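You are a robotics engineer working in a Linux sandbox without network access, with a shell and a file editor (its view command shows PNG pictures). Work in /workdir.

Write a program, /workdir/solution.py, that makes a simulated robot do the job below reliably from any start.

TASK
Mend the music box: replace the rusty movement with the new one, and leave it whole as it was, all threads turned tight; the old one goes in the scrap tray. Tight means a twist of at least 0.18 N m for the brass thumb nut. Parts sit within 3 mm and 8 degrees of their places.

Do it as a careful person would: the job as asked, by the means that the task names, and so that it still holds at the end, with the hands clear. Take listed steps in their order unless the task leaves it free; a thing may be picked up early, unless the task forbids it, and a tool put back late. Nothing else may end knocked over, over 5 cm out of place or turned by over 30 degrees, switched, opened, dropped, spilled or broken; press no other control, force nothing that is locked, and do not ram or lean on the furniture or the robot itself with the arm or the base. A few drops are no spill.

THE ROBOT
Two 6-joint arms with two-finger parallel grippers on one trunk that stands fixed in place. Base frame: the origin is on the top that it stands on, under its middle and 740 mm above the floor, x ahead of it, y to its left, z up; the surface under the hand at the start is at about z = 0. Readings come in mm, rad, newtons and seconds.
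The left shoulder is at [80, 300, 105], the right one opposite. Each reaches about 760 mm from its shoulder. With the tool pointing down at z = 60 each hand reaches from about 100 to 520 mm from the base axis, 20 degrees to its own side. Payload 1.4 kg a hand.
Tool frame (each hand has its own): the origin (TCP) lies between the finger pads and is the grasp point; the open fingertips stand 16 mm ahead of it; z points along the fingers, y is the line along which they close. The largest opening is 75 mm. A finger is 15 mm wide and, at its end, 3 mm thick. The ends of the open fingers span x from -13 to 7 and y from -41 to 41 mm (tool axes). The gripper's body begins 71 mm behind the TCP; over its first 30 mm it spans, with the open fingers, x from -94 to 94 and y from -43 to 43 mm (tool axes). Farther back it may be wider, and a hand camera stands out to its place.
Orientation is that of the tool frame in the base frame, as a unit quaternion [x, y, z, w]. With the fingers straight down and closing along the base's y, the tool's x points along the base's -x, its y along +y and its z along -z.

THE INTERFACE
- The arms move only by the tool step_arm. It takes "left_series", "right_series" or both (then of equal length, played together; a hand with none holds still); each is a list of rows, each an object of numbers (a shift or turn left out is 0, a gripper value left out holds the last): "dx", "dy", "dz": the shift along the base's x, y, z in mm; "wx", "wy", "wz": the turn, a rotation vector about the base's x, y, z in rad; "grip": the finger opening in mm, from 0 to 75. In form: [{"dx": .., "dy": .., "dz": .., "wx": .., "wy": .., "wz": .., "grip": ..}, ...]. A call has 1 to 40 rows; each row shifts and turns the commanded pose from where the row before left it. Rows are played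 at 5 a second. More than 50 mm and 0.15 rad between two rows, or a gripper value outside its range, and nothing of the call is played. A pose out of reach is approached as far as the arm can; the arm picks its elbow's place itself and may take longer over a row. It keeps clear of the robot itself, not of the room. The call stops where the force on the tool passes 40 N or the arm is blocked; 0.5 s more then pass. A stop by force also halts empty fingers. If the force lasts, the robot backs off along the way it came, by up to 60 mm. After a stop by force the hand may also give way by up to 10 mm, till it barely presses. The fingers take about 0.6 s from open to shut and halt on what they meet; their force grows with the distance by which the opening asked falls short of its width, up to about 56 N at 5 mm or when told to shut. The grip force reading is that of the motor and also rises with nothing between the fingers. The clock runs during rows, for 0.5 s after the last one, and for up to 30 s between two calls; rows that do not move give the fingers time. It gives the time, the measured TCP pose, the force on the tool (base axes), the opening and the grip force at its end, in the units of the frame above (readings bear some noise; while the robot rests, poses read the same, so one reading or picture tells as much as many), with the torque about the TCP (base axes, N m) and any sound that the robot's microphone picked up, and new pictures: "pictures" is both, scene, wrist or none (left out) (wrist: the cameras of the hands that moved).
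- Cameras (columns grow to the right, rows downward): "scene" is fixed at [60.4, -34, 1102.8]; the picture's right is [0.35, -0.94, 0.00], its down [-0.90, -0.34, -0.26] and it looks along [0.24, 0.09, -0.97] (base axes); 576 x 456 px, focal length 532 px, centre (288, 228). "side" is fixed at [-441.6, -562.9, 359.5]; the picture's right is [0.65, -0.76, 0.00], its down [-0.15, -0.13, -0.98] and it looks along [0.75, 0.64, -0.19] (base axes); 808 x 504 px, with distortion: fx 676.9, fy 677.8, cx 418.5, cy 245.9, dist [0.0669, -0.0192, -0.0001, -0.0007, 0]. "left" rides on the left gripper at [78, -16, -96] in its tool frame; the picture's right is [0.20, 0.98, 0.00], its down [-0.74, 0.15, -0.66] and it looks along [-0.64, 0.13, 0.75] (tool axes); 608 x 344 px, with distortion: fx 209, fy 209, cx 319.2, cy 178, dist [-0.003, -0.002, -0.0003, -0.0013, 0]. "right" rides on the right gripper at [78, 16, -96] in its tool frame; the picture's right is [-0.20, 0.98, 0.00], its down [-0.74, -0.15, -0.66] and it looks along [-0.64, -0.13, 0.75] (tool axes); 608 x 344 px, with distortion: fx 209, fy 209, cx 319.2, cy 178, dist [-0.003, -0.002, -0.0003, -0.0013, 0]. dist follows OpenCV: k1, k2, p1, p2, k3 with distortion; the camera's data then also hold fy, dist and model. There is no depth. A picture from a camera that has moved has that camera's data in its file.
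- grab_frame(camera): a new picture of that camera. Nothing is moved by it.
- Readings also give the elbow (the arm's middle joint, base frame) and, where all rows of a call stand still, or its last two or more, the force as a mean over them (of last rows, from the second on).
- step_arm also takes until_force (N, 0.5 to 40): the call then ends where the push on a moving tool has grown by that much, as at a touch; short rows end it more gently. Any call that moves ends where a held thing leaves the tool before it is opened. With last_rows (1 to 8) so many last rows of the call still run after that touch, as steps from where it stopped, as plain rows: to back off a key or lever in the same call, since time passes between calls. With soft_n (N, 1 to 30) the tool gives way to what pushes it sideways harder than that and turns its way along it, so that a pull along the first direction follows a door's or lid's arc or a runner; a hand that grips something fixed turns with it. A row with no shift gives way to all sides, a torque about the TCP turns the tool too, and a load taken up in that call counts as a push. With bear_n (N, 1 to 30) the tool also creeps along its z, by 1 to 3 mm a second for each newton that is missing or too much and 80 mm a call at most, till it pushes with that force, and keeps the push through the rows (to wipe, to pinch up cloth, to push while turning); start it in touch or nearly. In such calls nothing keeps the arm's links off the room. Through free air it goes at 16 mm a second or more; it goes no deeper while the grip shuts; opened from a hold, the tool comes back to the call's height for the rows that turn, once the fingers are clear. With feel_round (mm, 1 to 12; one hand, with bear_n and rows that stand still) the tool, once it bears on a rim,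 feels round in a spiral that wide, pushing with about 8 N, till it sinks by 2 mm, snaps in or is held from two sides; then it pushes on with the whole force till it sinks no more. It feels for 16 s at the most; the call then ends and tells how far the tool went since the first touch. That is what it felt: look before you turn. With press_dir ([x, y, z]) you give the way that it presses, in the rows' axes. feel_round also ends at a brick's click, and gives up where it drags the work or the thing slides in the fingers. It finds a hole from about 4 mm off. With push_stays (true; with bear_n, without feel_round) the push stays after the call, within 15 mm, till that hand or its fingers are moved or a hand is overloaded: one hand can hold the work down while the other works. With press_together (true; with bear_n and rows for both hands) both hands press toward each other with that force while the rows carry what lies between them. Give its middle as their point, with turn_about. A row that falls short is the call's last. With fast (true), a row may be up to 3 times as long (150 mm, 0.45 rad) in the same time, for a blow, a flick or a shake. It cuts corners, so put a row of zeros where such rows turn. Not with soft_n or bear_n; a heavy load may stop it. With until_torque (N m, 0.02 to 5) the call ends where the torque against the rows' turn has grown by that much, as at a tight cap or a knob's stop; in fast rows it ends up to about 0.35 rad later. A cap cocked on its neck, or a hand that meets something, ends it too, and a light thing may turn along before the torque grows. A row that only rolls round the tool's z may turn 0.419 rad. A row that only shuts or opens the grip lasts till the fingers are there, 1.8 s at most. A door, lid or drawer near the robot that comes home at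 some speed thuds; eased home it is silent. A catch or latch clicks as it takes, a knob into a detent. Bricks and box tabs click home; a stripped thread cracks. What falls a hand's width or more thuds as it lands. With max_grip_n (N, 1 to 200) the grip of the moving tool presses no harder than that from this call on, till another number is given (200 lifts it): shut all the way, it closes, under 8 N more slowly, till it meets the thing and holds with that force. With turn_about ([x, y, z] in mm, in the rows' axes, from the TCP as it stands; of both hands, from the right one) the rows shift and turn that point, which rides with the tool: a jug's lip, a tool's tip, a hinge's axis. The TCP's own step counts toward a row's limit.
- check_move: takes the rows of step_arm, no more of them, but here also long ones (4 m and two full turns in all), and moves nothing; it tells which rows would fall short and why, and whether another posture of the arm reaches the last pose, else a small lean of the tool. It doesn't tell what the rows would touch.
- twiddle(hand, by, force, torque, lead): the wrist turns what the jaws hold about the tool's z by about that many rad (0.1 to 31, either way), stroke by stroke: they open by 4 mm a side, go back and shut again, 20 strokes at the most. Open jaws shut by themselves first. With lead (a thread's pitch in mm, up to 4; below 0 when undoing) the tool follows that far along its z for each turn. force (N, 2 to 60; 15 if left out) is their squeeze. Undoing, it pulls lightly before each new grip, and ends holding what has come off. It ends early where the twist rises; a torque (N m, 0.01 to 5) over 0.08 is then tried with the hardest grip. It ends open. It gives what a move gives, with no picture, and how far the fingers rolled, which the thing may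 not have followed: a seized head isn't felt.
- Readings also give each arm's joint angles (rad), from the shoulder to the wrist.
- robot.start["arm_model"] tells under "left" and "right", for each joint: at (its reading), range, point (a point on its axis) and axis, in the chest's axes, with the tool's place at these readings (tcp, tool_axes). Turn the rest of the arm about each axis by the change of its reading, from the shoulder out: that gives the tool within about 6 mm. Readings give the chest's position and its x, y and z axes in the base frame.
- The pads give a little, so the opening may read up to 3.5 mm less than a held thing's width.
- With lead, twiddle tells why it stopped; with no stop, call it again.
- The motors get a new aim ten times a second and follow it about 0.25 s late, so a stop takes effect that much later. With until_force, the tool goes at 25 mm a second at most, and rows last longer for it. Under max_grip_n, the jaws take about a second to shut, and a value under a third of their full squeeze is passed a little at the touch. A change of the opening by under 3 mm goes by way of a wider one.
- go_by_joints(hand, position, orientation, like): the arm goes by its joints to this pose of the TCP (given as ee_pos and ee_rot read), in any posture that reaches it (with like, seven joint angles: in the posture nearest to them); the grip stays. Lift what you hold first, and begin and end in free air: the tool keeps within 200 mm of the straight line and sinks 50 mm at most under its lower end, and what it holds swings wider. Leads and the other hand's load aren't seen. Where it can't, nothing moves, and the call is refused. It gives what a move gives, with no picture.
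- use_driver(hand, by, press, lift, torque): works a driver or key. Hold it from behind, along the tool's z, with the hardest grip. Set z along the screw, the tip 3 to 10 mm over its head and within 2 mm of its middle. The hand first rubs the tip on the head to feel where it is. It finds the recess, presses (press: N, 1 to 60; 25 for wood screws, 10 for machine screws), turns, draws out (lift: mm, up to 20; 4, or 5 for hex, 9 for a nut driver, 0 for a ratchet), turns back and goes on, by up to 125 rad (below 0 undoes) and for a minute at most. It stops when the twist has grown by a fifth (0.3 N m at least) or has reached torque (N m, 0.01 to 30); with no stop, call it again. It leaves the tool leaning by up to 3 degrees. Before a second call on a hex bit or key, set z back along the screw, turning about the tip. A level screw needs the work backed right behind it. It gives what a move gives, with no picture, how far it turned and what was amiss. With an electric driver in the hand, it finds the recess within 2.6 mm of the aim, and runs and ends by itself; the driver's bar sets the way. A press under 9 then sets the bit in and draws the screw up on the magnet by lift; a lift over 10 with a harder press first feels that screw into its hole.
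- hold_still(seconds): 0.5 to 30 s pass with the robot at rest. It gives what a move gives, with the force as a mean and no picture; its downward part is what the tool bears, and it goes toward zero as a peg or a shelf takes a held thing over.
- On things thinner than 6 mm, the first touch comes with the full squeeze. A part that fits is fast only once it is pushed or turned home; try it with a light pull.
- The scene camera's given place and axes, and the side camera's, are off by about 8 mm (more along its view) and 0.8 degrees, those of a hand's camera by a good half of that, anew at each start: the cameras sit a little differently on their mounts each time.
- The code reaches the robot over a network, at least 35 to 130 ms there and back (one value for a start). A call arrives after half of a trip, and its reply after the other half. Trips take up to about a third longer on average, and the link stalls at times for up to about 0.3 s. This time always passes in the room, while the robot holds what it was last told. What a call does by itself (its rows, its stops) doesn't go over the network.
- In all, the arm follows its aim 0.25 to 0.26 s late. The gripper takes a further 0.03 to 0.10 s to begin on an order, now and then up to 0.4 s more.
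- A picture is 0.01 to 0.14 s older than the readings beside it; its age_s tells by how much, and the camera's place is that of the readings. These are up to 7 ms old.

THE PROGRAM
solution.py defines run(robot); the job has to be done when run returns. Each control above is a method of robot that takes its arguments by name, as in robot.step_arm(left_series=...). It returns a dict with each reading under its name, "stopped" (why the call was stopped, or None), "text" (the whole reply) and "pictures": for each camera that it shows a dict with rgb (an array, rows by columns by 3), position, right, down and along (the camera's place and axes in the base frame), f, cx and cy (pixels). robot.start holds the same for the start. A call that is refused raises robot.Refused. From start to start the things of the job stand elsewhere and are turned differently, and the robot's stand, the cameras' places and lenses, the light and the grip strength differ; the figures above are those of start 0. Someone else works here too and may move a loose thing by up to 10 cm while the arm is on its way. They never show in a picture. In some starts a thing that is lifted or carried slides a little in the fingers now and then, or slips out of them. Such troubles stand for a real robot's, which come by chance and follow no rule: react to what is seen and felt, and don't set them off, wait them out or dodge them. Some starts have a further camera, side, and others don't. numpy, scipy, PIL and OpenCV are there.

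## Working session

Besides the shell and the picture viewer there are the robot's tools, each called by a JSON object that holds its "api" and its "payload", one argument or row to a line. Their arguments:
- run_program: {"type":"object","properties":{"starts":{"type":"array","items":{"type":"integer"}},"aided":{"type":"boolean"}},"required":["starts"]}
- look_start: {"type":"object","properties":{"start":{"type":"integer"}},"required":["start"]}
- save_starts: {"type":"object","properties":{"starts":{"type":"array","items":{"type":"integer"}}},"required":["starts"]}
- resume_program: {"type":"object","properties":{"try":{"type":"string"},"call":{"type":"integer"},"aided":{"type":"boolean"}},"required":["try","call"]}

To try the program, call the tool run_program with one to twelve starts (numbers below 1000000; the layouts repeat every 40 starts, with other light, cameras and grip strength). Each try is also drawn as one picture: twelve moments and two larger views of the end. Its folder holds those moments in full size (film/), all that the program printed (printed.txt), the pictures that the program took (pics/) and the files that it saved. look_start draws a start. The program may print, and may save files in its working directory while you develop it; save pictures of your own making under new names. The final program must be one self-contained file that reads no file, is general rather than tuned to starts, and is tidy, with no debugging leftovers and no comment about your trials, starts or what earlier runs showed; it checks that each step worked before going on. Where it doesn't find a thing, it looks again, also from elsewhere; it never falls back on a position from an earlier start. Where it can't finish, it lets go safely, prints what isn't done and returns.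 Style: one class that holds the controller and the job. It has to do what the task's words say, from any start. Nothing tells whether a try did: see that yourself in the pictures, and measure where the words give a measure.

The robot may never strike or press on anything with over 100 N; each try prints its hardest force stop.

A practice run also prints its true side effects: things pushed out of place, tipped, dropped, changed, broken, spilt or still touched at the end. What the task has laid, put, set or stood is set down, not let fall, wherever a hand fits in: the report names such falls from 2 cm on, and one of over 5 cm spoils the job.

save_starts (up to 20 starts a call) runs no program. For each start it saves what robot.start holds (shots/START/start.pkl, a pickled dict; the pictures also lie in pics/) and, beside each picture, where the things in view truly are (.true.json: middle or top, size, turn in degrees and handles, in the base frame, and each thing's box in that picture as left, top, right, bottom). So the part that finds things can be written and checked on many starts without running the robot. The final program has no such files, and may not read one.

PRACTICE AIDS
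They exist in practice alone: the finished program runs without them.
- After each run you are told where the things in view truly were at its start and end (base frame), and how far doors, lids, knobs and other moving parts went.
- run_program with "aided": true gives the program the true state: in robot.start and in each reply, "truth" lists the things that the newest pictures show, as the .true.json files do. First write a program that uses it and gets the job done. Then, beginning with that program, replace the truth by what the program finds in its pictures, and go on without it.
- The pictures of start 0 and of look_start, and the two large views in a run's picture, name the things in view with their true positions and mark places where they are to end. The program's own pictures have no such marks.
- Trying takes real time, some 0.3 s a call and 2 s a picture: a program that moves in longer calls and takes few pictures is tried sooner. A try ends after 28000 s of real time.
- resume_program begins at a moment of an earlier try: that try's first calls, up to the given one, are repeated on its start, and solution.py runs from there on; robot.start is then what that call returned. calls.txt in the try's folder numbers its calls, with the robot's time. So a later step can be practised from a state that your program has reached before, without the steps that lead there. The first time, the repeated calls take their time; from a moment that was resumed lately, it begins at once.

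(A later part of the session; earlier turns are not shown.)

```bash
cd /workdir; cat src/b_see.py src/c_model.py
```

```text
# ---------------------------------------------------------------- finding shapes in pictures

def view_of(picture):
    """A picture made ready for measuring: free of distortion, with its camera's pose as read."""
    lens = np.array([[picture["f"], 0, picture["cx"]], [0, picture.get("fy", picture["f"]), picture["cy"]], [0, 0, 1]])
    rgb = np.asarray(picture["rgb"], np.float32)
    if "dist" in picture:
        maps = cv2.initUndistortRectifyMap(lens, np.asarray(picture["dist"]), None, lens, rgb.shape[1::-1], cv2.CV_32F)
        rgb = np.clip(cv2.remap(rgb, *maps, cv2.INTER_CUBIC, borderMode=cv2.BORDER_REPLICATE), 0, 255)
    rgb = cv2.GaussianBlur(rgb, (0, 0), 0.6)
    axes = Rotation.from_matrix(np.array([picture["right"], picture["down"], picture["along"]]).T).as_matrix()
    return dict(rgb=rgb, tint=tint(rgb), focal=np.diag(lens)[:2], centre=lens[:2, 2], blurred={},
                frame=pose(picture["position"], axes))


def pixels(view, points):
    return points[..., :2] / np.maximum(points[..., 2:], 1.0) * view["focal"] + view["centre"]


def rays(view, uv):
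    flat = (np.asarray(uv, float) - view["centre"]) / view["focal"]
    return np.concatenate([flat, np.ones_like(flat[..., :1])], -1)


def inside(view, uv, rim=4):
    return ((uv > rim) & (uv < np.array(view["rgb"].shape[1::-1]) - 1 - rim)).all(-1)


def sample(image, uv):
    return cv2.remap(image, uv.astype(np.float32), None, cv2.INTER_LINEAR, borderMode=cv2.BORDER_REPLICATE)


def uncovered(view, things):
    """A mask of the pixels that none of these things takes up."""
    mask = np.ones(view["rgb"].shape[:2], np.float32)
    for body, frame in things:
        for corners in body["corners"]:
            seen = apply(frame, corners)
            if seen[:, 2].min() > 1:
                cv2.fillConvexPoly(mask, cv2.convexHull(np.clip(pixels(view, seen), -9e3, 9e3).astype(np.int32)), 0)
    return cv2.erode(mask, np.ones((5, 5)), borderValue=0)


def contrast(one, other):
    """The change of colour from one paint to another, in plain light and in glare or shade; bare metal may show any."""
    change = TINTS[:, other] - TINTS[:, one]
    change[0, np.isin(one, BARE) | np.isin(other, BARE)] = 0
    return change


def outline(view, body, frame, others=(), spacing=3.0, clear=2.0, rim=4):
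    """Points on the edges of a shape that should show cleanly, with the change of colour expected across each."""
    eye = inv(frame)[:3, 3]
    facing = (body["normals"] @ eye > body["offsets"])[body["sides"]]
    edges = np.flatnonzero((facing[:, 0] != facing[:, 1]) | (facing.all(1) & body["sharp"]))
    span = pixels(view, apply(frame, body["ends"][edges]))
    lengths = np.minimum(np.linalg.norm(span[:, 1] - span[:, 0], axis=1) / spacing, 120)
    reached = np.r_[0, np.cumsum(lengths)]
    at = np.arange(0.5, reached[-1])
    index = np.searchsorted(reached, at) - 1
    ends = body["ends"][edges[index]]
    along = ends[:, 1] - ends[:, 0]
    points = ends[:, 0] + along * ((at - reached[index]) / lengths[index])[:, None]
    seen = apply(frame, points)
    uv = pixels(view, seen)
    normal = unit(pixels(view, apply(frame, points + unit(along) * 0.1)) - uv)[:, ::-1] * (1, -1)
    things, drawn = [(body, frame)] + list(others), body["drawn"][edges[index]]
    keep = np.flatnonzero(inside(view, uv, rim) & (seen[:, 2] > 20))
    keep = keep[cast(things, rays(view, uv[keep]))[0] > seen[keep, 2] - 0.5 - 8 * drawn[keep]]
    beside = uv[keep, None] + normal[keep, None] * np.array([-clear, -0.2, 0.2, clear])[:, None]
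    _, paint, patch = (a.reshape(-1, 4) for a in cast(things, rays(view, beside.reshape(-1, 2))))
    clean = (patch[:, 0] == patch[:, 1]) & (patch[:, 2] == patch[:, 3]) & (patch[:, 1] != patch[:, 2])
    clean = (clean | drawn[keep]) & (paint != PAINT["mask"]).all(1)
    keep = keep[clean]
    return dict(points=points[keep], normal=normal[keep], change=contrast(paint[clean, 1], paint[clean, 2]))


def filled(view, body, frame, spacing, others=()):
    """An outline for searching, with points over the shape's faces and how their colour differs from the table's."""
    marks = outline(view, body, frame, others, spacing, 1.0, -200)
    span = np.clip(pixels(view, apply(frame, np.vstack(body["corners"]))), -200, 900)
    lines = rays(view, grid(*[np.linspace(low, high, 12)[1:-1] for low, high in zip(span.min(0), span.max(0))]))
    depth, paint, _ = cast([(body, frame)], lines)
    hit = np.isfinite(depth)
    return dict(marks, area=apply(inv(frame), lines[hit] * depth[hit, None]), colour=contrast([PAINT["table"]], paint[hit]))


def utmost(change):
    """The mean likeness that a perfect match can be counted on to reach."""
    return np.where(np.linalg.norm(change[0], axis=-1) > 0.05, 1.0, 0.6).mean()


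def likeness(steps, change):
    """From 0 to 1: how well colour steps (.., points, 3) agree with the expected ones; none expected suits any."""
    size = np.linalg.norm(change, axis=-1)
    total = np.einsum("...i,...i", steps, steps)
    best = 0.5 * np.tanh(np.sqrt(total) / 0.2) * (size[0] <= 0.05)
    for way, length in zip(unit(change), size):
        along = np.einsum("...i,...i", steps, way)
        signed = (along - 0.4 * np.sqrt(np.maximum(total - along ** 2, 0))) / (0.1 + 0.3 * length)
        best = np.maximum(best, np.tanh(signed) * (length > 0.05))
    return best


def scores(view, marks, frames, blur, mask=None):
    """The mean likeness of an outline at each of many poses."""
    if blur not in view["blurred"]:
        view["blurred"][blur] = cv2.GaussianBlur(view["tint"], (0, 0), blur)
    image, uv = view["blurred"][blur], pixels(view, apply(frames, marks["points"]))
    reach = marks["normal"] * (blur + 0.5)
    edges = likeness(sample(image, uv + reach) - sample(image, uv - reach), marks["change"])
    if mask is None:
        return (edges * inside(view, uv, 2)).mean(1)
    within = pixels(view, apply(frames, marks["area"]))
    faces = likeness(sample(image, within) - view["ground"], marks["colour"])
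    return np.sqrt((edges * sample(mask, uv)).mean(1) * (faces * sample(mask, within)).mean(1)
                   / (utmost(marks["change"]) * utmost(marks["colour"])))


def align(view, marks, frame, cov, mask=None, tries=1500):
    """The pose within this covariance at which an outline suits the picture best, and its score."""
    chance, root, best = np.random.default_rng(0), np.linalg.cholesky(cov + 1e-10 * np.eye(6)), frame[None]
    spread = pixels(view, apply(frame @ nudge(root.T), marks["points"])) - pixels(view, apply(frame, marks["points"]))
    for scale in (1.4, 0.45, 0.15):
        blur = int(np.clip(np.sqrt((spread ** 2).sum((0, 2)).mean()) * scale / 4, 1, 3))
        frames = np.resize(best, (tries, 4, 4)) @ nudge(chance.standard_normal((tries, 6)) @ root.T * scale)
        score = scores(view, marks, frames, blur, mask)
        best = frames[np.argsort(-score)[:20]]
    return best[0], score.max()


def hunt(view, camera, body, stands, centre, reach, mask, others, fall=None, seeds=()):
    """The likeliest pose of a thing near a centre, and its score. It stands on the table, or as fall lets it down."""
    size = np.linalg.norm((body["high"] - body["low"])[:2])
    back, found = inv(camera), [(np.inf, inv(camera) @ seed) for seed in seeds]
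    around = pixels(view, apply(back, centre + grid(*2 * [np.arange(-300, 301, 20)], [0])))[None]
    view["ground"] = np.median(sample(view["tint"], around)[sample(uncovered(view, others), around) > 0.5], axis=0)
    pixel = max(np.linalg.norm(apply(back, centre)), 150) / view["focal"][0]
    blur = int(np.clip(size / pixel / 20, 1, 4))
    step, spacing = (0.5 + blur) * pixel, max(size / pixel / 14, 2)
    counts = np.ceil(np.array(reach) / (30 * pixel))
    shifts = nudge(grid(*[np.arange(-half, half, step) for half in reach / counts], *4 * [[0]]))
    for x, y in grid(*[np.arange(1 - n, n, 2) / n for n in counts]) * reach:
        place = pose(centre + np.array([x, y, 0]))
        if inside(view, pixels(view, (back @ place)[:3, 3]), -30):
            for stand in stands:
                for frames in fall(place @ shifts @ stand) if fall else [place @ shifts @ stand]:
                    typical = frames[np.linalg.norm(frames - frames.mean(0), axis=(1, 2)).argmin()]
                    marks = filled(view, body, back @ typical, spacing, others[2:] if fall else ())
                    if min(len(marks["points"]), len(marks["area"])) > 7:
                        score = scores(view, marks, back @ frames, blur, mask)
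                        found.append((score.max(), back @ frames[score.argmax()]))
    best = 0.0, None
    for rough, frame in sorted(found, key=lambda entry: -entry[0])[:24 + len(seeds)]:
        marks, level = filled(view, body, frame, spacing / 2, others), pose(axes=(camera @ frame)[:3, :3])
        if min(len(marks["points"]), len(marks["area"])) > 7:
            free = bool(fall) and (camera @ frame)[2, 3] > 1
            cov = spread_of([step, step, 2 * free, 4 / size * free, 4 / size * free, 0.12 * (len(stands) > 1)], level)
            frame, score = align(view, marks, frame, cov, mask, 200 + 400 * free)
            best = max(best, (score * (1.2 if rough == np.inf else 1), camera @ frame), key=lambda entry: entry[0])
    return best


def find_edges(view, marks, frame, reach):
    """For each point of an outline: where its edge lies in the picture, and how sure that is."""
    uv = pixels(view, apply(frame, marks["points"]))
    normal = marks["normal"]
    offsets = np.arange(-reach - 1.5, reach + 1.6, 0.5)
    line = uv[None] + offsets[:, None, None] * normal
    aside = normal[:, ::-1] * (1, -1)
    rgb = (sample(view["rgb"], line - aside) + sample(view["rgb"], line) + sample(view["rgb"], line + aside)) / 3
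    tints = tint(rgb)
    like = likeness(tints[6:] - tints[:-6], marks["change"])
    slope = np.linalg.norm(rgb[2:] - rgb[:-2], axis=-1)
    before, middle, after = slope[1:-3], slope[2:-2], slope[3:-1]
    peak = (middle >= before) & (middle > after)
    merit = peak * like * np.sqrt(middle) * np.exp(-0.7 * (offsets[3:-3, None] / reach) ** 2)
    best = merit.argmax(0), np.arange(len(uv))
    fine = 0.25 * (before[best] - after[best]) / np.minimum(before[best] - 2 * middle[best] + after[best], -1e-6)
    weight = peak[best] * like[best] * np.tanh(middle[best] / 12)
    return uv + (offsets[3:-3][best[0]] + np.clip(fine, -0.5, 0.5))[:, None] * normal, weight


def evidence(view, marks, frame, edges, reach):
    """What found edges tell of a small step of the shape: its information, its pull, and the fit's merit."""
    seen = apply(frame, marks["points"])
    miss = ((edges[0] - pixels(view, seen)) * marks["normal"]).sum(1)
    pull = marks["normal"] * view["focal"] / seen[:, 2:]
    pull = np.c_[pull, -(pull * seen[:, :2]).sum(1) / seen[:, 2]] @ frame[:3, :3]
    rows = np.c_[pull, np.cross(marks["points"], pull)]
    weight = edges[1] / (1 + (miss / (0.25 * reach + 0.3)) ** 2) ** 2
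    information = rows.T @ (rows * weight[:, None])
    doubt = np.linalg.inv(np.eye(6) + information @ np.diag([0.15] * 3 + [0.002] * 3) ** 2)
    return doubt @ information, doubt @ rows.T @ (weight * miss), float(weight.mean() / utmost(marks["change"]))


def refine(view, body, others, guess, cov, frame, reaches=(3, 2)):
    """Fits a shape's edges from a rough pose, given a guess and its covariance: the pose and its evidence, or None."""
    for reach in reaches:
        marks = outline(view, body, frame, others)
        if len(marks["points"]) < 8:
            return None
        edges = find_edges(view, marks, frame, reach)
        for _ in range(3):
            information, pull, merit = evidence(view, marks, frame, edges, reach)
            measured, off = frame, step_of(inv(guess) @ frame)
            frame = guess @ nudge(cov @ np.linalg.solve(np.eye(6) + information @ cov, pull + information @ off))
    return measured, information, pull, merit


# ---------------------------------------------------------------- the arms

JOINTS = [0, 1, 3, 4, 5, 6]
HANDS = dict(left=1, right=-1)
TIP = 15.5
FINGER = [(TIP, 6.0, -5.8, 0.0, 2.75), (-11.6, 6.1, -30.2, 0.8, 7.5), (-48.0, 6.3, -62.0, 3.0, 22.4)]


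def arm_of(start, hand):
    model, chest = start["arm_model"][hand], np.array(start["chest position"])
    return dict(home=np.array(model["at"])[JOINTS], range=np.array(model["range"])[JOINTS], side=HANDS[hand],
                points=np.array(model["point"])[JOINTS] + chest, axes=unit(np.array(model["axis"])[JOINTS]),
                foot=(model["point"][0] + chest) * (1, 1, 0),
                tool=pose(model["tcp"] + chest, Rotation.from_matrix(np.array(model["tool_axes"]).T).as_matrix()))


def forward(arm, joints):
    """The tool's pose at these joint angles, its change with each of them, and where the joints are."""
    frame, axes, points = np.eye(4), np.zeros((6, 3)), np.zeros((6, 3))
    for n, (axis, point) in enumerate(zip(arm["axes"], arm["points"])):
        axes[n], points[n] = frame[:3, :3] @ axis, apply(frame, point)
        swing = turn(axis * (joints[n] - arm["home"][n]))
        frame = frame @ pose(point - swing @ point, swing)
    frame = frame @ arm["tool"]
    return frame, np.vstack([np.cross(axes, frame[:3, 3] - points).T, axes.T]), points


def bearing(arm, place):
    return np.arctan2(place[1] - arm["foot"][1], place[0] - arm["foot"][0])


def radius(arm, place):
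    return np.hypot(place[0] - arm["foot"][0], place[1] - arm["foot"][1])


def joints_for(arm, goal, joints=None):
    """Joint angles, elbow up, that put the tool at a pose; None where the arm is too short."""
    if joints is None:
        out = bearing(arm, goal[:3, 3] - 44 * goal[:3, 0])
        joints = np.array([-arm["side"] * out, 0.2, 1.8, 1.14, 1.57, arm["side"] * wrap(heading(goal) + np.pi - out)])
    scale = np.array([1, 1, 1, 200, 200, 200])
    for _ in range(15):
        frame, change, _ = forward(arm, joints)
        miss = np.r_[goal[:3, 3] - frame[:3, 3], turn_of(goal @ inv(frame))] * scale
        if np.abs(miss).max() < 0.01:
            return joints
        change = change * scale[:, None]
        step = np.linalg.solve(change.T @ change + np.eye(6), change.T @ miss)
        joints = joints + step * min(1, 0.5 / np.abs(step).max())
    return None


def rows_between(a, b, size=1):
    step = np.r_[b[:3, 3] - a[:3, 3], turn_of(b @ inv(a))]
    n = int(max(np.linalg.norm(step[:3]) / 45, np.linalg.norm(step[3:]) / 0.14) / size) + 1
    return [dict(zip(("dx", "dy", "dz", "wx", "wy", "wz"), (step / n).tolist())) for _ in range(n)]


def finger_solids(opening, paint):
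    solids = []
    for side in (-1, 1):
        rings = [np.array([(back, side * (opening / 2 + inner), z), (front, side * (opening / 2 + inner), z),
                           (front, side * (opening / 2 + outer), z), (back, side * (opening / 2 + outer), z)])
                 for z, front, back, inner, outer in FINGER]
        solids += [(a, b, paint) for a, b in zip(rings, rings[1:])]
    return solids + [block(-110, 10, -opening / 2 - 30, opening / 2 + 30, -75, -46, "mask")]


def hand_points(opening):
    """Points over the underside of the hand, its camera and the wrist, in the tool's frame."""
    depths, _, backs, _, outers = np.array(FINGER)[::-1].T
    points = []
    for z in np.linspace(TIP, -28, 7):
        back = np.interp(z, depths, backs) if z > -27 else -110
        for x in np.linspace(6, back, int((6 - back) / 9) + 2):
            points += [(x, side * (opening / 2 + y), z) for side in (-1, 1) for y in (0, np.interp(z, depths, outers))]
    points += [(-44 + 85 * np.cos(a), 85 * np.sin(a), z) for a in np.arange(0, 6.2, 0.4) for z in (-105, -200, -270)]
    wide = max(opening / 2 + 25, 45)
    return np.vstack([points, grid(np.linspace(-100, 10, 9), np.linspace(-wide, wide, 9), [-52]),
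                      grid(np.linspace(20, 98, 6), np.linspace(-34, 34, 5), [-80])])


def rod(a, b, width):
    along = unit(b - a)
    axes = Rotation.align_vectors([along], [UP])[0].as_matrix()
    return moved(pose(a, axes), turned(width, width, -width / 2, np.linalg.norm(b - a) + width / 2, "mask", sides=8))


# ---------------------------------------------------------------- the things

def movement_solids(plate, steel, brass, screw):
    drum = moved(pose((0, 13.3, 9.6), turn([0, np.pi / 2, 0])), turned(6.1, 6.1, 2.4, 24.5, brass, sides=16))
    return ([block(-26, 26, -22, 22, 0, 2.7, plate), turned(12, 12, 2.7, 16.8, brass, -12.5),
             turned(5.9, 5.9, 16.8, 41.4, brass, -12.5, sides=16), turned(3, 3, 41.4, 73, steel, -12.5, sides=12), drum,
             block(2.2, 24.8, -20.2, -7.6, 2.7, 8.7, steel), block(3.3, 23.6, -7.6, 6.7, 2.7, 8.9, steel),
             block(-20.8, -3.4, 14, 21, 2.7, 12.4, "dark")]
            + [turned(2.3, 2.3, 8.7, 12, screw, x, -14.2, 12) for x in (7.5, 19.6)])


def case_solids():
    solids = [block(-38.8, 38.8, -84.8, 84.8, 0, 7, "case"), block(-32, 32, -79.5, 79.5, 7, 8, "case")]
    for s in (-1, 1):
        solids += [block(27 * s, 32 * s, -79.5, 79.5, 8, 40, "case"), block(-27, 27, 58 * s, 79.5 * s, 8, 40, "case"),
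                   turned(2.4, 2.4, 40, 58, "screw", 0, 67 * s, 10),
                   (block(23 * s, 27.2 * s, -43, 18, 8, 0, "")[0], block(26.5 * s, 27.2 * s, -43, 18, 0, 15.5, "")[1], "rail"),
                   (block(-27, 27, 27.3 * s - 12.5, 30.6 * s - 12.5, 8, 0, "")[0],
                    block(-27, 27, 30 * s - 12.5, 30.6 * s - 12.5, 0, 15.5, "")[1], "rail")]
    return solids


NUT = shape([turned(7, 7, 0, 4.7, "brass", sides=12), turned(12.8, 12.8, 4.7, 13.7, "brass")])
SHAPES = {
    "board": shape([block(-60, 60, -115, 115, 0, 14, "board")]
                   + [turned(3.6, 3.6, 14, 15.5, "screw", x, y, 12) for x in (-48, 48) for y in (-103, 103)]
                   + [block(40 * s, 51.8 * s, -70, 70, 14, 22.5, "fence") for s in (-1, 1)]
                   + [block(-29.7, 29.7, 86 * s, 100 * s, 14, 22.5, "fence") for s in (-1, 1)]),
    "case": shape(case_solids()),
    "rusty movement": shape(movement_solids("rust", "rust", "rust", "rust")),
    "new movement": shape(movement_solids("plate", "metal", "brass", "screw")),
    "cover": shape([block(-29.2, 29.2, -79.3, 79.3, 0, 8, "cover")]),
    "left nut": NUT,
    "right nut": NUT,
    "dish": shape([turned(26.6, 26.6, 1.2, 11.3, "metal", sides=32)], [(22.3, 6.5), (12, 12), (4, 12)]),
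    "cone": shape([turned(12.1, 12.1, 0, 9.5, "pink"), turned(12.1, 3.1, 9.5, 54.3, "pink")]),
    "tray": shape([block(-65, 65, -55, 55, 0, 4, "tray")] + [block(62 * s, 65 * s, -55, 55, 4, 22, "tray") for s in (-1, 1)]
                  + [block(-62, 62, 52 * s, 55 * s, 4, 22, "tray") for s in (-1, 1)]),
    "mat": shape([block(-50, 50, -45, 45, 0, 5, "mat")]),
    "leaflet": shape([(block(-96.5, 96.5, -210, 210, 0, 0, "")[0], block(54, 56.5, -210, 210, 0, 265, "")[1], "paper")]),
}
CLOSED_BOX = shape([block(-60, 60, -115, 115, 0, 14, "board"), block(-38.8, 38.8, -84.8, 84.8, 14, 21, "case"),
                    block(-32, 32, -79.5, 79.5, 21, 54, "case"), block(-29.2, 29.2, -79.3, 79.3, 54, 62, "cover")]
                   + [block(40 * s, 51.8 * s, -70, 70, 14, 22.5, "fence") for s in (-1, 1)]
                   + [block(-29.7, 29.7, 86 * s, 100 * s, 14, 22.5, "fence") for s in (-1, 1)])
FIXTURES = shape([turned(52, 52, 0, 30, "mask"), turned(30, 30, 30, 130, "mask")])

# How a part is held: the grasp point on it, the opening to come with, the squeeze, and the width that then reads.
GRIPS = {"cone": ((0, 0, 19.5), 46, 20, 23.1), "dish": ((0, 0, 20.5), 72, 25, 52.6), "nut": ((0, 0, 19.5), 40, 30, 24.7),
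         "cover": ((0, 0, 20.3), 75, 30, 57.5), "movement": ((-12.5, 0, 40), 34, 35, 11.1)}
ROUND, FLAT, TAPERED = ("cone", "dish", "nut"), ("dish", "cover"), ("cone", "movement")
PADS, TIPS = pose(UP * 11), pose(UP * TIP)

# Where a part belongs: what it sits on, its pose there, its play, and the heights at which it has to find its way in.
CASE = pose((0, 0, 14))
POCKET = upright((0, -12.5, 8), -np.pi / 2)
SEATS = {"rusty movement": ("case", POCKET, 0.7, (32, 7.5)),
         "new movement": ("case", POCKET, 0.7, (32, 7.5)),
         "cover": ("case", pose((0, 0, 40)), 0.5, (42, 19)),
         "left nut": ("case", pose((0, 67, 48)), 0.2, (11,)),
         "right nut": ("case", pose((0, -67, 48)), 0.2, (11,)),
         "dish": ("spindle", pose((-12.5, 0, 41.5)), 0.5, (32.5,)),
         "cone": ("spindle", pose((-12.5, 0, 53.5)), 0.3, (20.5,))}
PITCH, TURNS, THREAD, TIGHT, BACK = 0.8, 6.0, 5.0, 0.3, 0.7
PROBES = [(0, 0, 0)] * 2 + [tuple(toward(angle) * 2.2) for angle in np.arange(6) * np.pi / 3]
RELAY = 6.0

# What the fixed cameras look for: its shape, the middle and half widths of the area, and the yaws to try.
SURVEY = {"board": (CLOSED_BOX, (270, 0, 0), (220, 380), np.arange(-1.56, 1.57, 0.13)),
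          "tray": (SHAPES["tray"], (280, 0, 0), (280, 420), np.arange(-1.6, 1.5, 0.2)),
          "mat": (SHAPES["mat"], (250, 0, 0), (280, 420), np.arange(-1.6, 1.5, 0.2)),
          "leaflet": (SHAPES["leaflet"], (550, 0, 0), (220, 380), np.arange(-0.6, 0.61, 0.06)),
          "new movement": (SHAPES["new movement"], (240, 0, 0), (265, 420), np.arange(16) * np.pi / 8)}

# The estimate has six numbers for each of these: joint errors, joint play, and the poses of cameras and things.
NAMES = [hand + part for hand in HANDS for part in ("", " play", " camera")] + ["scene camera", "side camera", *SHAPES]
SLOT = {name: slice(6 * n, 6 * n + 6) for n, name in enumerate(NAMES)}
SIZE = 6 * len(NAMES)
PLAY = 0.003
SEEN = 0.22


def kind(name):
    return name.split()[-1]


def leeway(name):
    """How far a part may seem off its seat: sideways, upward, and in tilt."""
    return (2.5, 2.2, 0.022) if name == "cover" else (2.5, 4.0, 0.08)


def points_on(body):
    ends = body["ends"]
    points = np.vstack([ends[:, 0] + (ends[:, 1] - ends[:, 0]) * share for share in np.arange(0, 1, 0.05)])
    return points[np.unique(np.round(points / 7), axis=0, return_index=True)[1]]


POINTS = {name: points_on(body) for name, body in SHAPES.items()}
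```

```bash
cd /workdir; cat src/d_ctl.py
```

```text
class Mender:
    """Keeps one estimate of the arms' errors and of where everything is, and does the job by it."""

    def __init__(self, robot):
        self.robot = robot
        self.now = robot.start
        self.arms = {hand: arm_of(robot.start, hand) for hand in HANDS}
        self.joints = {hand: self.read_joints(hand) for hand in HANDS}
        self.aim = {hand: self.read_pose(hand) for hand in HANDS}
        self.sag = {hand: np.zeros(6) for hand in HANDS}
        self.drag = {hand: np.array([0.005, 0.007, 0.009, 0.005, 0.004, 0.005]) for hand in HANDS}
        self.state, self.cov = np.zeros(SIZE), np.zeros((SIZE, SIZE))
        self.frames, self.parent = {}, {}
        self.active, self.view, self.calibrated = None, None, set()
        self.unsure, self.lost = {"new movement", "tray"}, set()
        self.spindle = "rusty movement"
        self.wound = dict.fromkeys(("left nut", "right nut"), TURNS * 2 * np.pi - 0.3)
        for hand in HANDS:
            self.loosen(hand, [0.035] * 6)
            self.loosen(hand + " play", [PLAY] * 6)
        for camera, picture in robot.start["pictures"].items():
            frame = view_of(picture)["frame"]
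            if camera in HANDS:
                self.enter(camera + " camera", camera, inv(self.read_pose(camera)) @ frame, [3, 3, 6] + [0.008] * 3)
            else:
                self.enter(camera + " camera", None, frame, [8, 8, 15] + [0.014] * 3)

    # ------------------------------------------------------------ the estimate

    def read_pose(self, hand):
        return pose(self.now[hand + "_ee_pos"], Rotation.from_quat(self.now[hand + "_ee_rot"]).as_matrix())

    def read_joints(self, hand):
        read = np.array(self.now[hand + "_joint angles"])[JOINTS]
        finer = joints_for(self.arms[hand], self.read_pose(hand), read)
        return read if finer is None else finer

    def opening(self, hand):
        return float(self.now[hand + "_grip_width"])

    def take(self, reply):
        """Takes over the readings of a reply; what is known of the joints' play fades as they move."""
        self.now = reply
        for hand in HANDS:
            joints, keep = self.read_joints(hand), np.ones(SIZE)
            keep[SLOT[hand + " play"]] = np.exp(-np.abs(joints - self.joints[hand]) / 0.3)
            self.state *= keep
            self.cov = self.cov * np.outer(keep, keep) + np.diag((1 - keep ** 2) * PLAY ** 2)
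            self.joints[hand] = joints
        return reply

    def offset(self, hand):
        return self.state[SLOT[hand]] + self.state[SLOT[hand + " play"]]

    def where(self, name):
        """The true pose of a hand, camera or thing, and its change with the estimate."""
        change = np.zeros((6, SIZE))
        if name is None:
            return np.eye(4), change
        if name in HANDS:
            frame, rates, _ = forward(self.arms[name], self.joints[name] + self.offset(name))
            change[:, SLOT[name]] = change[:, SLOT[name + " play"]] = carried(pose(axes=frame[:3, :3])) @ rates
            return frame, change
        base, change = self.where(self.parent[name])
        change = carried(self.frames[name]) @ change
        change[:, SLOT[name]] += np.eye(6)
        return base @ self.frames[name], change

    def at(self, name):
        return self.where(name)[0]

    def relative(self, name, base):
        (frame, change), (origin, origin_change) = self.where(name), self.where(base)
        frame = inv(origin) @ frame
        return frame, change - carried(frame) @ origin_change

    def root(self, name):
        return name if self.parent.get(name) is None else self.root(self.parent[name])

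    def held(self, hand):
        return next((name for name in SHAPES if self.parent.get(name) == hand), None)

    def loosen(self, name, spread):
        self.cov[SLOT[name], SLOT[name]] += spread if np.ndim(spread) == 2 else spread_of(spread)

    def enter(self, name, parent, frame, spread):
        """Puts a thing into the estimate afresh."""
        self.frames[name], self.parent[name] = frame, parent
        self.cov[SLOT[name]] = self.cov[:, SLOT[name]] = 0
        self.loosen(name, spread)

    def attach(self, name, parent, spread):
        """From now on a thing rides on another, where it is now, give or take the spread."""
        self.frames[name], change = self.relative(name, parent)
        self.parent[name] = parent
        self.cov[SLOT[name]] = change @ self.cov
        self.cov[:, SLOT[name]] = self.cov @ change.T
        self.loosen(name, spread)

    def learn(self, name, base, measured, information, pull=0.0):
        """A Kalman step on the measured pose of one thing in the frame of another."""
        total = np.zeros(SIZE)
        for _ in range(2):
            frame, change = self.relative(name, base)
            gain = self.cov @ change.T @ np.linalg.inv(np.eye(6) + information @ change @ self.cov @ change.T)
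            step = gain @ (pull + information @ (step_of(inv(frame) @ measured) + change @ total)) - total
            total += step
            self.state += step
            self.frames = {other: frame @ nudge(step[SLOT[other]]) for other, frame in self.frames.items()}
        self.cov = self.cov - gain @ information @ change @ self.cov
        self.cov = (self.cov + self.cov.T) / 2

    def know(self, name, base, frame, spread, axes=np.eye(4)):
        self.learn(name, base, frame, spread_of(1 / np.array(spread), axes))

    # ------------------------------------------------------------ seeing

    def picture(self, camera):
        return view_of(self.robot.grab_frame(camera=camera)["pictures"][camera])

    def robot_shape(self, hands=HANDS):
        solids = []
        for hand in hands:
            frame, _, joints = forward(self.arms[hand], self.joints[hand] + self.offset(hand))
            chain = [self.arms[hand]["foot"], joints[1], joints[2], joints[3], joints[5]]
            solids += [rod(a, b, 42) for a, b in zip(chain, chain[1:])]
            solids.append(moved(frame, block(-110, 20, -70, 70, -140, 0, "mask")))
        return shape(solids)

    def scenery(self, camera, without=()):
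        """What a camera should see, as (shape, pose in the camera); the robot comes first."""
        back = inv(self.at(camera + " camera"))
        if camera in HANDS:
            own = shape(finger_solids(self.opening(camera), "mask")), back @ self.at(camera)
        else:
            own = self.robot_shape(), back
        return [own, (FIXTURES, back)] + [(SHAPES[name], back @ self.at(name))
                                          for name in SHAPES if name in self.frames and name not in without]

    def marks(self, camera, view, name, spacing=3.0, clear=2.0):
        return outline(view, SHAPES[name], self.relative(name, camera + " camera")[0], self.scenery(camera, [name]),
                       spacing, clear)

    def match(self, camera, view, name, doubt=0.0):
        """Fits a thing to a picture near its estimate: the pose, its evidence and its merit, or None if not in view."""
        guess, change = self.relative(name, camera + " camera")
        cov, others = change @ self.cov @ change.T + doubt, self.scenery(camera, [name])
        rough = self.marks(camera, view, name, 2.0 if kind(name) in ROUND else 5.0, 1.0)
        if len(rough["points"]) < 10:
            return None
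        if name == "board":
            for rider in [other for other in ("case", "cover") if self.root(other) == name]:
                more = self.marks(camera, view, rider, 5.0, 1.0)
                more["points"] = apply(self.relative(rider, name)[0], more["points"])
                rough = {key: np.concatenate([rough[key], more[key]], -2) for key in rough}
        return refine(view, SHAPES[name], others, guess, cov, align(view, rough, guess, cov)[0])

    def measure(self, camera, view, name, doubt=None):
        """Learns a thing's pose from a picture and gives the merit; it has shifted within a doubt if that fits far better."""
        fit = self.match(camera, view, name)
        other = None if doubt is None else self.match(camera, view, name, doubt)
        if other and other[3] > max(1.2 * (fit[3] if fit else 0) + 0.04, SEEN):
            self.loosen(name, doubt)
            fit = other
        if fit and fit[3] > SEEN:
            self.learn(name, camera + " camera", *fit[:3])
        return fit[3] if fit else 0.0

    def look(self, hand, *names):
        """Measures the box, what is on it or in the hand, and the named things, which may have shifted; gives the merits."""
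        self.view, held = self.picture(hand), self.held(hand)
        self.loosen(hand + " play", [PLAY / 2] * 6)
        doubts = {name: spread_of([2.5, 2.5, 3, 0.04, 0.04, 0.04]) for name in names}
        if held:
            self.loosen(held, [0.3, 0.3, 0.3, 0.008, 0.008, 0.008])
            doubts[held] = spread_of([3, 0.3, 5, 0.01, 0.09, 0.01], inv(PADS) @ self.frames[held])
        return {name: self.measure(hand, self.view, name, doubts.get(name)) for name in SHAPES
                if name in self.frames and (self.root(name) in ("board", hand) or name in names)}

    def spot(self, camera, view, name, body, centre, reach, yaws, least, fallen=False):
        """Looks for a thing on the table, or fallen onto whatever is there, and enters it if it shows well enough."""
        centre, open_to_view, fall, seeds = np.multiply(centre, (1.0, 1, 0)), [name, "mat"], None, []
        under = [other for other in SHAPES if other in self.frames and other != name]
        if fallen:
            height = relief([self.thing(other) for other in under], centre)
            open_to_view += ["tray"] + [other for other in under if self.root(other) == "board" and kind(other) != kind(name)]
            fall = functools.partial(let_fall, POINTS[name], height=height)
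            parent, seat = self.seat(name)
            if np.linalg.norm((self.at(parent) @ seat)[:2, 3] - centre[:2]) < reach[0] and self.root(parent) == "board":
                seeds = [self.at(parent) @ raised(seat, by) for by in np.arange(0, SEATS[name][3][-1] + 1, 5)]
        score, frame = hunt(view, self.at(camera + " camera"), body, [upright((0, 0, 0), yaw) for yaw in yaws], centre,
                            np.array(reach, float), uncovered(view, self.scenery(camera, open_to_view)),
                            self.scenery(camera, [name]), fall, seeds)
        if score < least:
            return False
        rough = name in SEATS and gap(apply(frame, POINTS[name]), [self.thing(other) for other in under]) < 8
        near, level = 3 if camera in HANDS else 5, pose(axes=frame[:3, :3])
        self.enter(name, None, frame, spread_of([300, 300, *([3, 0.07, 0.07] if rough else [0.1, 0.002, 0.002]), 1], level))
        self.know(name, camera + " camera", inv(self.at(camera + " camera")) @ frame,
                  [near, near, np.inf, np.inf, np.inf, 0.06], level)
        return True

    def survey(self, views):
        for camera, view in views.items():
            for name, search in SURVEY.items():
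                if name not in self.frames:
                    self.spot(camera, view, name, *search, 0.2 if name == "leaflet" else 0.35)
                    if name == "board" and name in self.frames:
                        self.enter("case", "board", CASE, [0.8, 0.8, 0.05, 0.001, 0.001, 0.01])
                        for part in SEATS:
                            if part != "new movement":
                                self.enter(part, *self.seat(part), self.play_of(part))
        return [name for name in SURVEY if name not in self.frames]

    def calibrate(self, hand):
        """Learns where the hand's camera sits from the fingers' outline, then the arm's errors from views of the box."""
        for opening in (20, 50, 75):
            self.jaws(hand, opening)
            view, body = self.picture(hand), shape(finger_solids(self.opening(hand), "finger"))
            guess, change = self.relative(hand, hand + " camera")
            cov = change @ self.cov @ change.T
            frame = align(view, outline(view, body, guess, spacing=5), guess, cov, tries=3000)[0]
            fit = refine(view, body, (), guess, cov, frame, (4, 3, 2))
            if fit and fit[3] > SEEN:
                self.learn(hand, hand + " camera", *fit[:3])
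        good = 0
        for swing, back in ((0, 130), (0.9, 60), (-0.9, 40), (0.4, 100), (-0.4, 100), (0, 200)):
            if good < 3 and self.peek(hand, self.at("board")[:3, 3], swing, back, 170):
                good += self.look(hand)["board"] > SEEN
        if good < 2:
            raise RuntimeError("the %s hand can't make out the box" % hand)
        self.calibrated.add(hand)

    def peek(self, hand, place, swing, back, height):
        """Brings the hand to where its camera sees a place, from as near as it can. Tells whether it could."""
        for distance in sorted(range(0, 340, 20), key=lambda distance: abs(distance - back)):
            for yaw in bearing(self.arms[hand], place) + swing * np.array([1, 0.5]):
                tool = pointing(place * (1, 1, 0) - toward(yaw) * distance + UP * height, yaw)
                joints = self.reach(hand, tool, 0.3)
                if joints is not None and radius(self.arms[hand], tool[:3, 3]) > 130 and self.room(hand, [joints]) > 20:
                    self.travel(hand, tool, lean=0.3)
                    return True
        return False

    # ------------------------------------------------------------ moving

    def play(self, hand, path, grip=None, rest=0, free=False, **options):
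        """Commands a path of joint angles, ahead of it by the joints' sag and drag, which free moves teach."""
        arm, size = self.arms[hand], 3 if options.get("fast") else 1
        way, last, aim, rows = np.zeros(6), self.joints[hand], self.aim[hand], []
        for joints in path:
            way, last = np.clip(way + (joints - last) / 0.003, -1, 1), joints
            ahead = joints + self.sag[hand] + self.drag[hand] * way
            before, aim = aim, forward(arm, np.clip(ahead, *(arm["range"] + (0.005, -0.005)).T))[0]
            rows += rows_between(before, aim, size)
        rows += [dict(dx=0.0) for _ in range(rest)]
        if grip is not None:
            rows[0]["grip"] = float(grip)
        for n in range(0, len(rows), 40):
            reply = self.take(self.robot.step_arm(**{hand + "_series": rows[n:n + 40]}, **options))
            if reply["stopped"] or "out of reach" in reply["text"]:
                self.aim[hand] = self.read_pose(hand)
                if "until_torque" in options:
                    return False
                raise RuntimeError("a move ended early: %s" % (reply["stopped"] or "out of reach"))
        self.aim[hand] = aim
        if free:
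            miss = np.clip(last - self.joints[hand], -0.02, 0.02) * (np.abs(way) > 0.99)
            self.sag[hand] = np.clip(self.sag[hand] + 0.6 * miss, -0.04, 0.04)
            self.drag[hand] = np.clip(self.drag[hand] + 0.12 * miss * way, 0.002, 0.03)
        return True

    def jaws(self, hand, opening, force=200):
        """Works the fingers with the command back on the arm, so that the hand doesn't creep meanwhile."""
        before, self.aim[hand] = self.aim[hand], forward(self.arms[hand], self.joints[hand] + self.sag[hand])[0]
        rows = rows_between(before, self.aim[hand]) + [dict(grip=float(opening))]
        self.take(self.robot.step_arm(**{hand + "_series": rows}, max_grip_n=force))
        return self.opening(hand)

    def slack(self, hand, joints):
        """How far motor angles are from the end of their range, and the true angles from their stops."""
        both, limits = np.array([joints, joints + self.offset(hand)]), self.arms[hand]["range"]
        return np.minimum(both - limits[:, 0], limits[:, 1] - both).min()

    def reach(self, hand, goal, lean=0.0, margin=0.04):
        """Motor angles for a true tool pose; the fingers may lean outward by so much where the wrist needs it."""
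        arm, angle = self.arms[hand], 0.0
        axis = toward(bearing(arm, goal[:3, 3]) - np.pi / 2)
        while angle <= lean:
            tool = pose((goal @ TIPS)[:3, 3], turn(axis * angle) @ goal[:3, :3]) @ inv(TIPS)
            near = np.linalg.norm(apply(tool, (-44, 0, -230)) - arm["foot"] - UP * 105) < 560
            joints = joints_for(arm, tool) if near else None
            short = 0.1 if joints is None else margin - self.slack(hand, joints - self.offset(hand))
            if short < 0:
                return joints - self.offset(hand)
            angle += max(0.01, short / 2)
        return None

    def between(self, hand, a, b, pace=30.0):
        """Joint angles from a to b, one set for each row."""
        shift = forward(self.arms[hand], a)[0] - forward(self.arms[hand], b)[0]
        n = int(max(np.linalg.norm(shift[:3, 3]), np.abs(b - a).max() * 280) / pace) + 1
        return list(np.linspace(a, b, n + 1)[1:])

    def line(self, hand, a, b, pace, lean=0.0):
        """Joint angles along a straight line between two true poses."""
        shift, swing = b[:3, 3] - a[:3, 3], turn_of(b @ inv(a))
        n = int(max(np.linalg.norm(shift), np.linalg.norm(swing) * 200) / pace) + 1
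        path = [self.reach(hand, pose(a[:3, 3] + shift * s, turn(swing * s) @ a[:3, :3]), lean, 0.015)
                for s in np.arange(1, n + 1) / n]
        if any(joints is None for joints in path):
            raise RuntimeError("a straight move is out of reach")
        return path

    def slide(self, hand, *goals, pace=6.0, lean=0.0, **options):
        """Moves straight from one true pose to the next."""
        poses = [self.at(hand), *goals]
        self.play(hand, sum((self.line(hand, a, b, pace, lean) for a, b in zip(poses, goals)), []), rest=1, **options)

    def miss(self, hand, joints):
        """How far the fingertips are from where these motor angles would put them: sideways, in height, and turned."""
        here, goal = self.at(hand) @ TIPS, forward(self.arms[hand], joints + self.offset(hand))[0] @ TIPS
        shift = here[:3, 3] - goal[:3, 3]
        return np.array([np.hypot(*shift[:2]), abs(shift[2]), np.linalg.norm(turn_of(here @ inv(goal)))])

    def settle(self, hand, goal, within, tries=4):
        """Brings the tool onto a true pose, each time from the same side, so that friction acts alike."""
        back = np.array([0.007, -0.013, -0.015, 0.012, 0.008 * HANDS[hand], 0.012])
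        want = self.line(hand, goal, goal, 1, 0.3)[0]
        for _ in range(tries):
            if (self.miss(hand, want) < (within, 2, within / 60)).all():
                break
            self.play(hand, [want + back * share for share in (1, 1, 0.6, 0.3, 0.1, 0)], rest=1, free=True)

    def thing(self, name):
        return SHAPES[name], self.at(name)

    def obstacles(self, hand, without=()):
        """All that a hand has to keep clear of: the other arm, the table and the arms' feet, then the rest."""
        other = next(name for name in HANDS if name != hand)
        feet = shape([moved(pose(arm["foot"]), solid) for arm in self.arms.values()
                      for solid in (block(-35, 35, -35, 35, 0, 130, "mask"), block(-35, 35, -100, 100, 0, 4, "mask"))]
                     + [block(-900, 900, -900, 900, -90, -15, "mask")])
        return [(body, np.eye(4)) for body in (self.robot_shape([other]), feet, FIXTURES)] + [
            self.thing(name) for name in SHAPES
            if name in self.frames and self.root(name) not in (hand, *without) and name not in without]

    def room(self, hand, path, opening=75):
        """The least distance of the hand and its load from anything along a path."""
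        points, name = hand_points(opening), self.held(hand)
        if name:
            points = np.vstack([points, apply(self.frames[name], POINTS[name])])
        frames = np.array([forward(self.arms[hand], joints + self.offset(hand))[0] for joints in path])
        return gap(apply(frames, points), self.obstacles(hand))

    def travel(self, hand, goal, grip=None, lean=0.0):
        """Goes up, across and down to a true pose, no higher than is needed to clear everything."""
        here, opening, best = self.at(hand), max(self.opening(hand), grip or 0), None
        if self.reach(hand, goal, lean, 0.0) is None:
            raise RuntimeError("a pose is out of reach")
        for height in np.arange(max(here[2, 3], goal[2, 3]), 280, 12):
            tops = [raised(frame, height - frame[2, 3]) for frame in (here, goal)]
            a, b = (self.reach(hand, top, 0.7, 0.0) for top in tops)
            if a is None or b is None:
                break
            tucked = np.r_[(a[0] + b[0]) / 2, -0.25, 1.75, 1.45, 1.57, (a[5] + b[5]) / 2]
            for cost, across in ((0, self.between(hand, a, b)),
                                 (3, self.between(hand, a, tucked) + self.between(hand, tucked, b))):
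                room = min(self.room(hand, across, opening), 14) - cost - height / 100
                if best is None or room > best[0]:
                    best = (room, tops, across)
            if best[0] > 13.9 - height / 100 - 0.12:
                break
        if best is None:
            raise RuntimeError("there is no way to a pose")
        _, tops, across = best
        up = self.line(hand, here, tops[0], 20, 0.7) if tops[0][2, 3] > here[2, 3] + 1 else []
        down = self.line(hand, tops[1], goal, 15, 0.7) if tops[1][2, 3] > goal[2, 3] + 1 else []
        self.play(hand, up + up[-1:] + across + across[-1:] * bool(down) + down, grip=grip, rest=1, free=True)

    def park(self, hand):
        arm = self.arms[hand]
        self.travel(hand, pointing(arm["foot"] + toward(0.9 * arm["side"]) * 200 + UP * 150, 0.9 * arm["side"]), lean=0.3)

    def use(self, hand):
        """Gives the work to a hand: the other one gets out of its way."""
        if self.active not in (hand, None):
            self.park(self.active)
        self.active = hand
        if hand not in self.calibrated:
            self.calibrate(hand)
```

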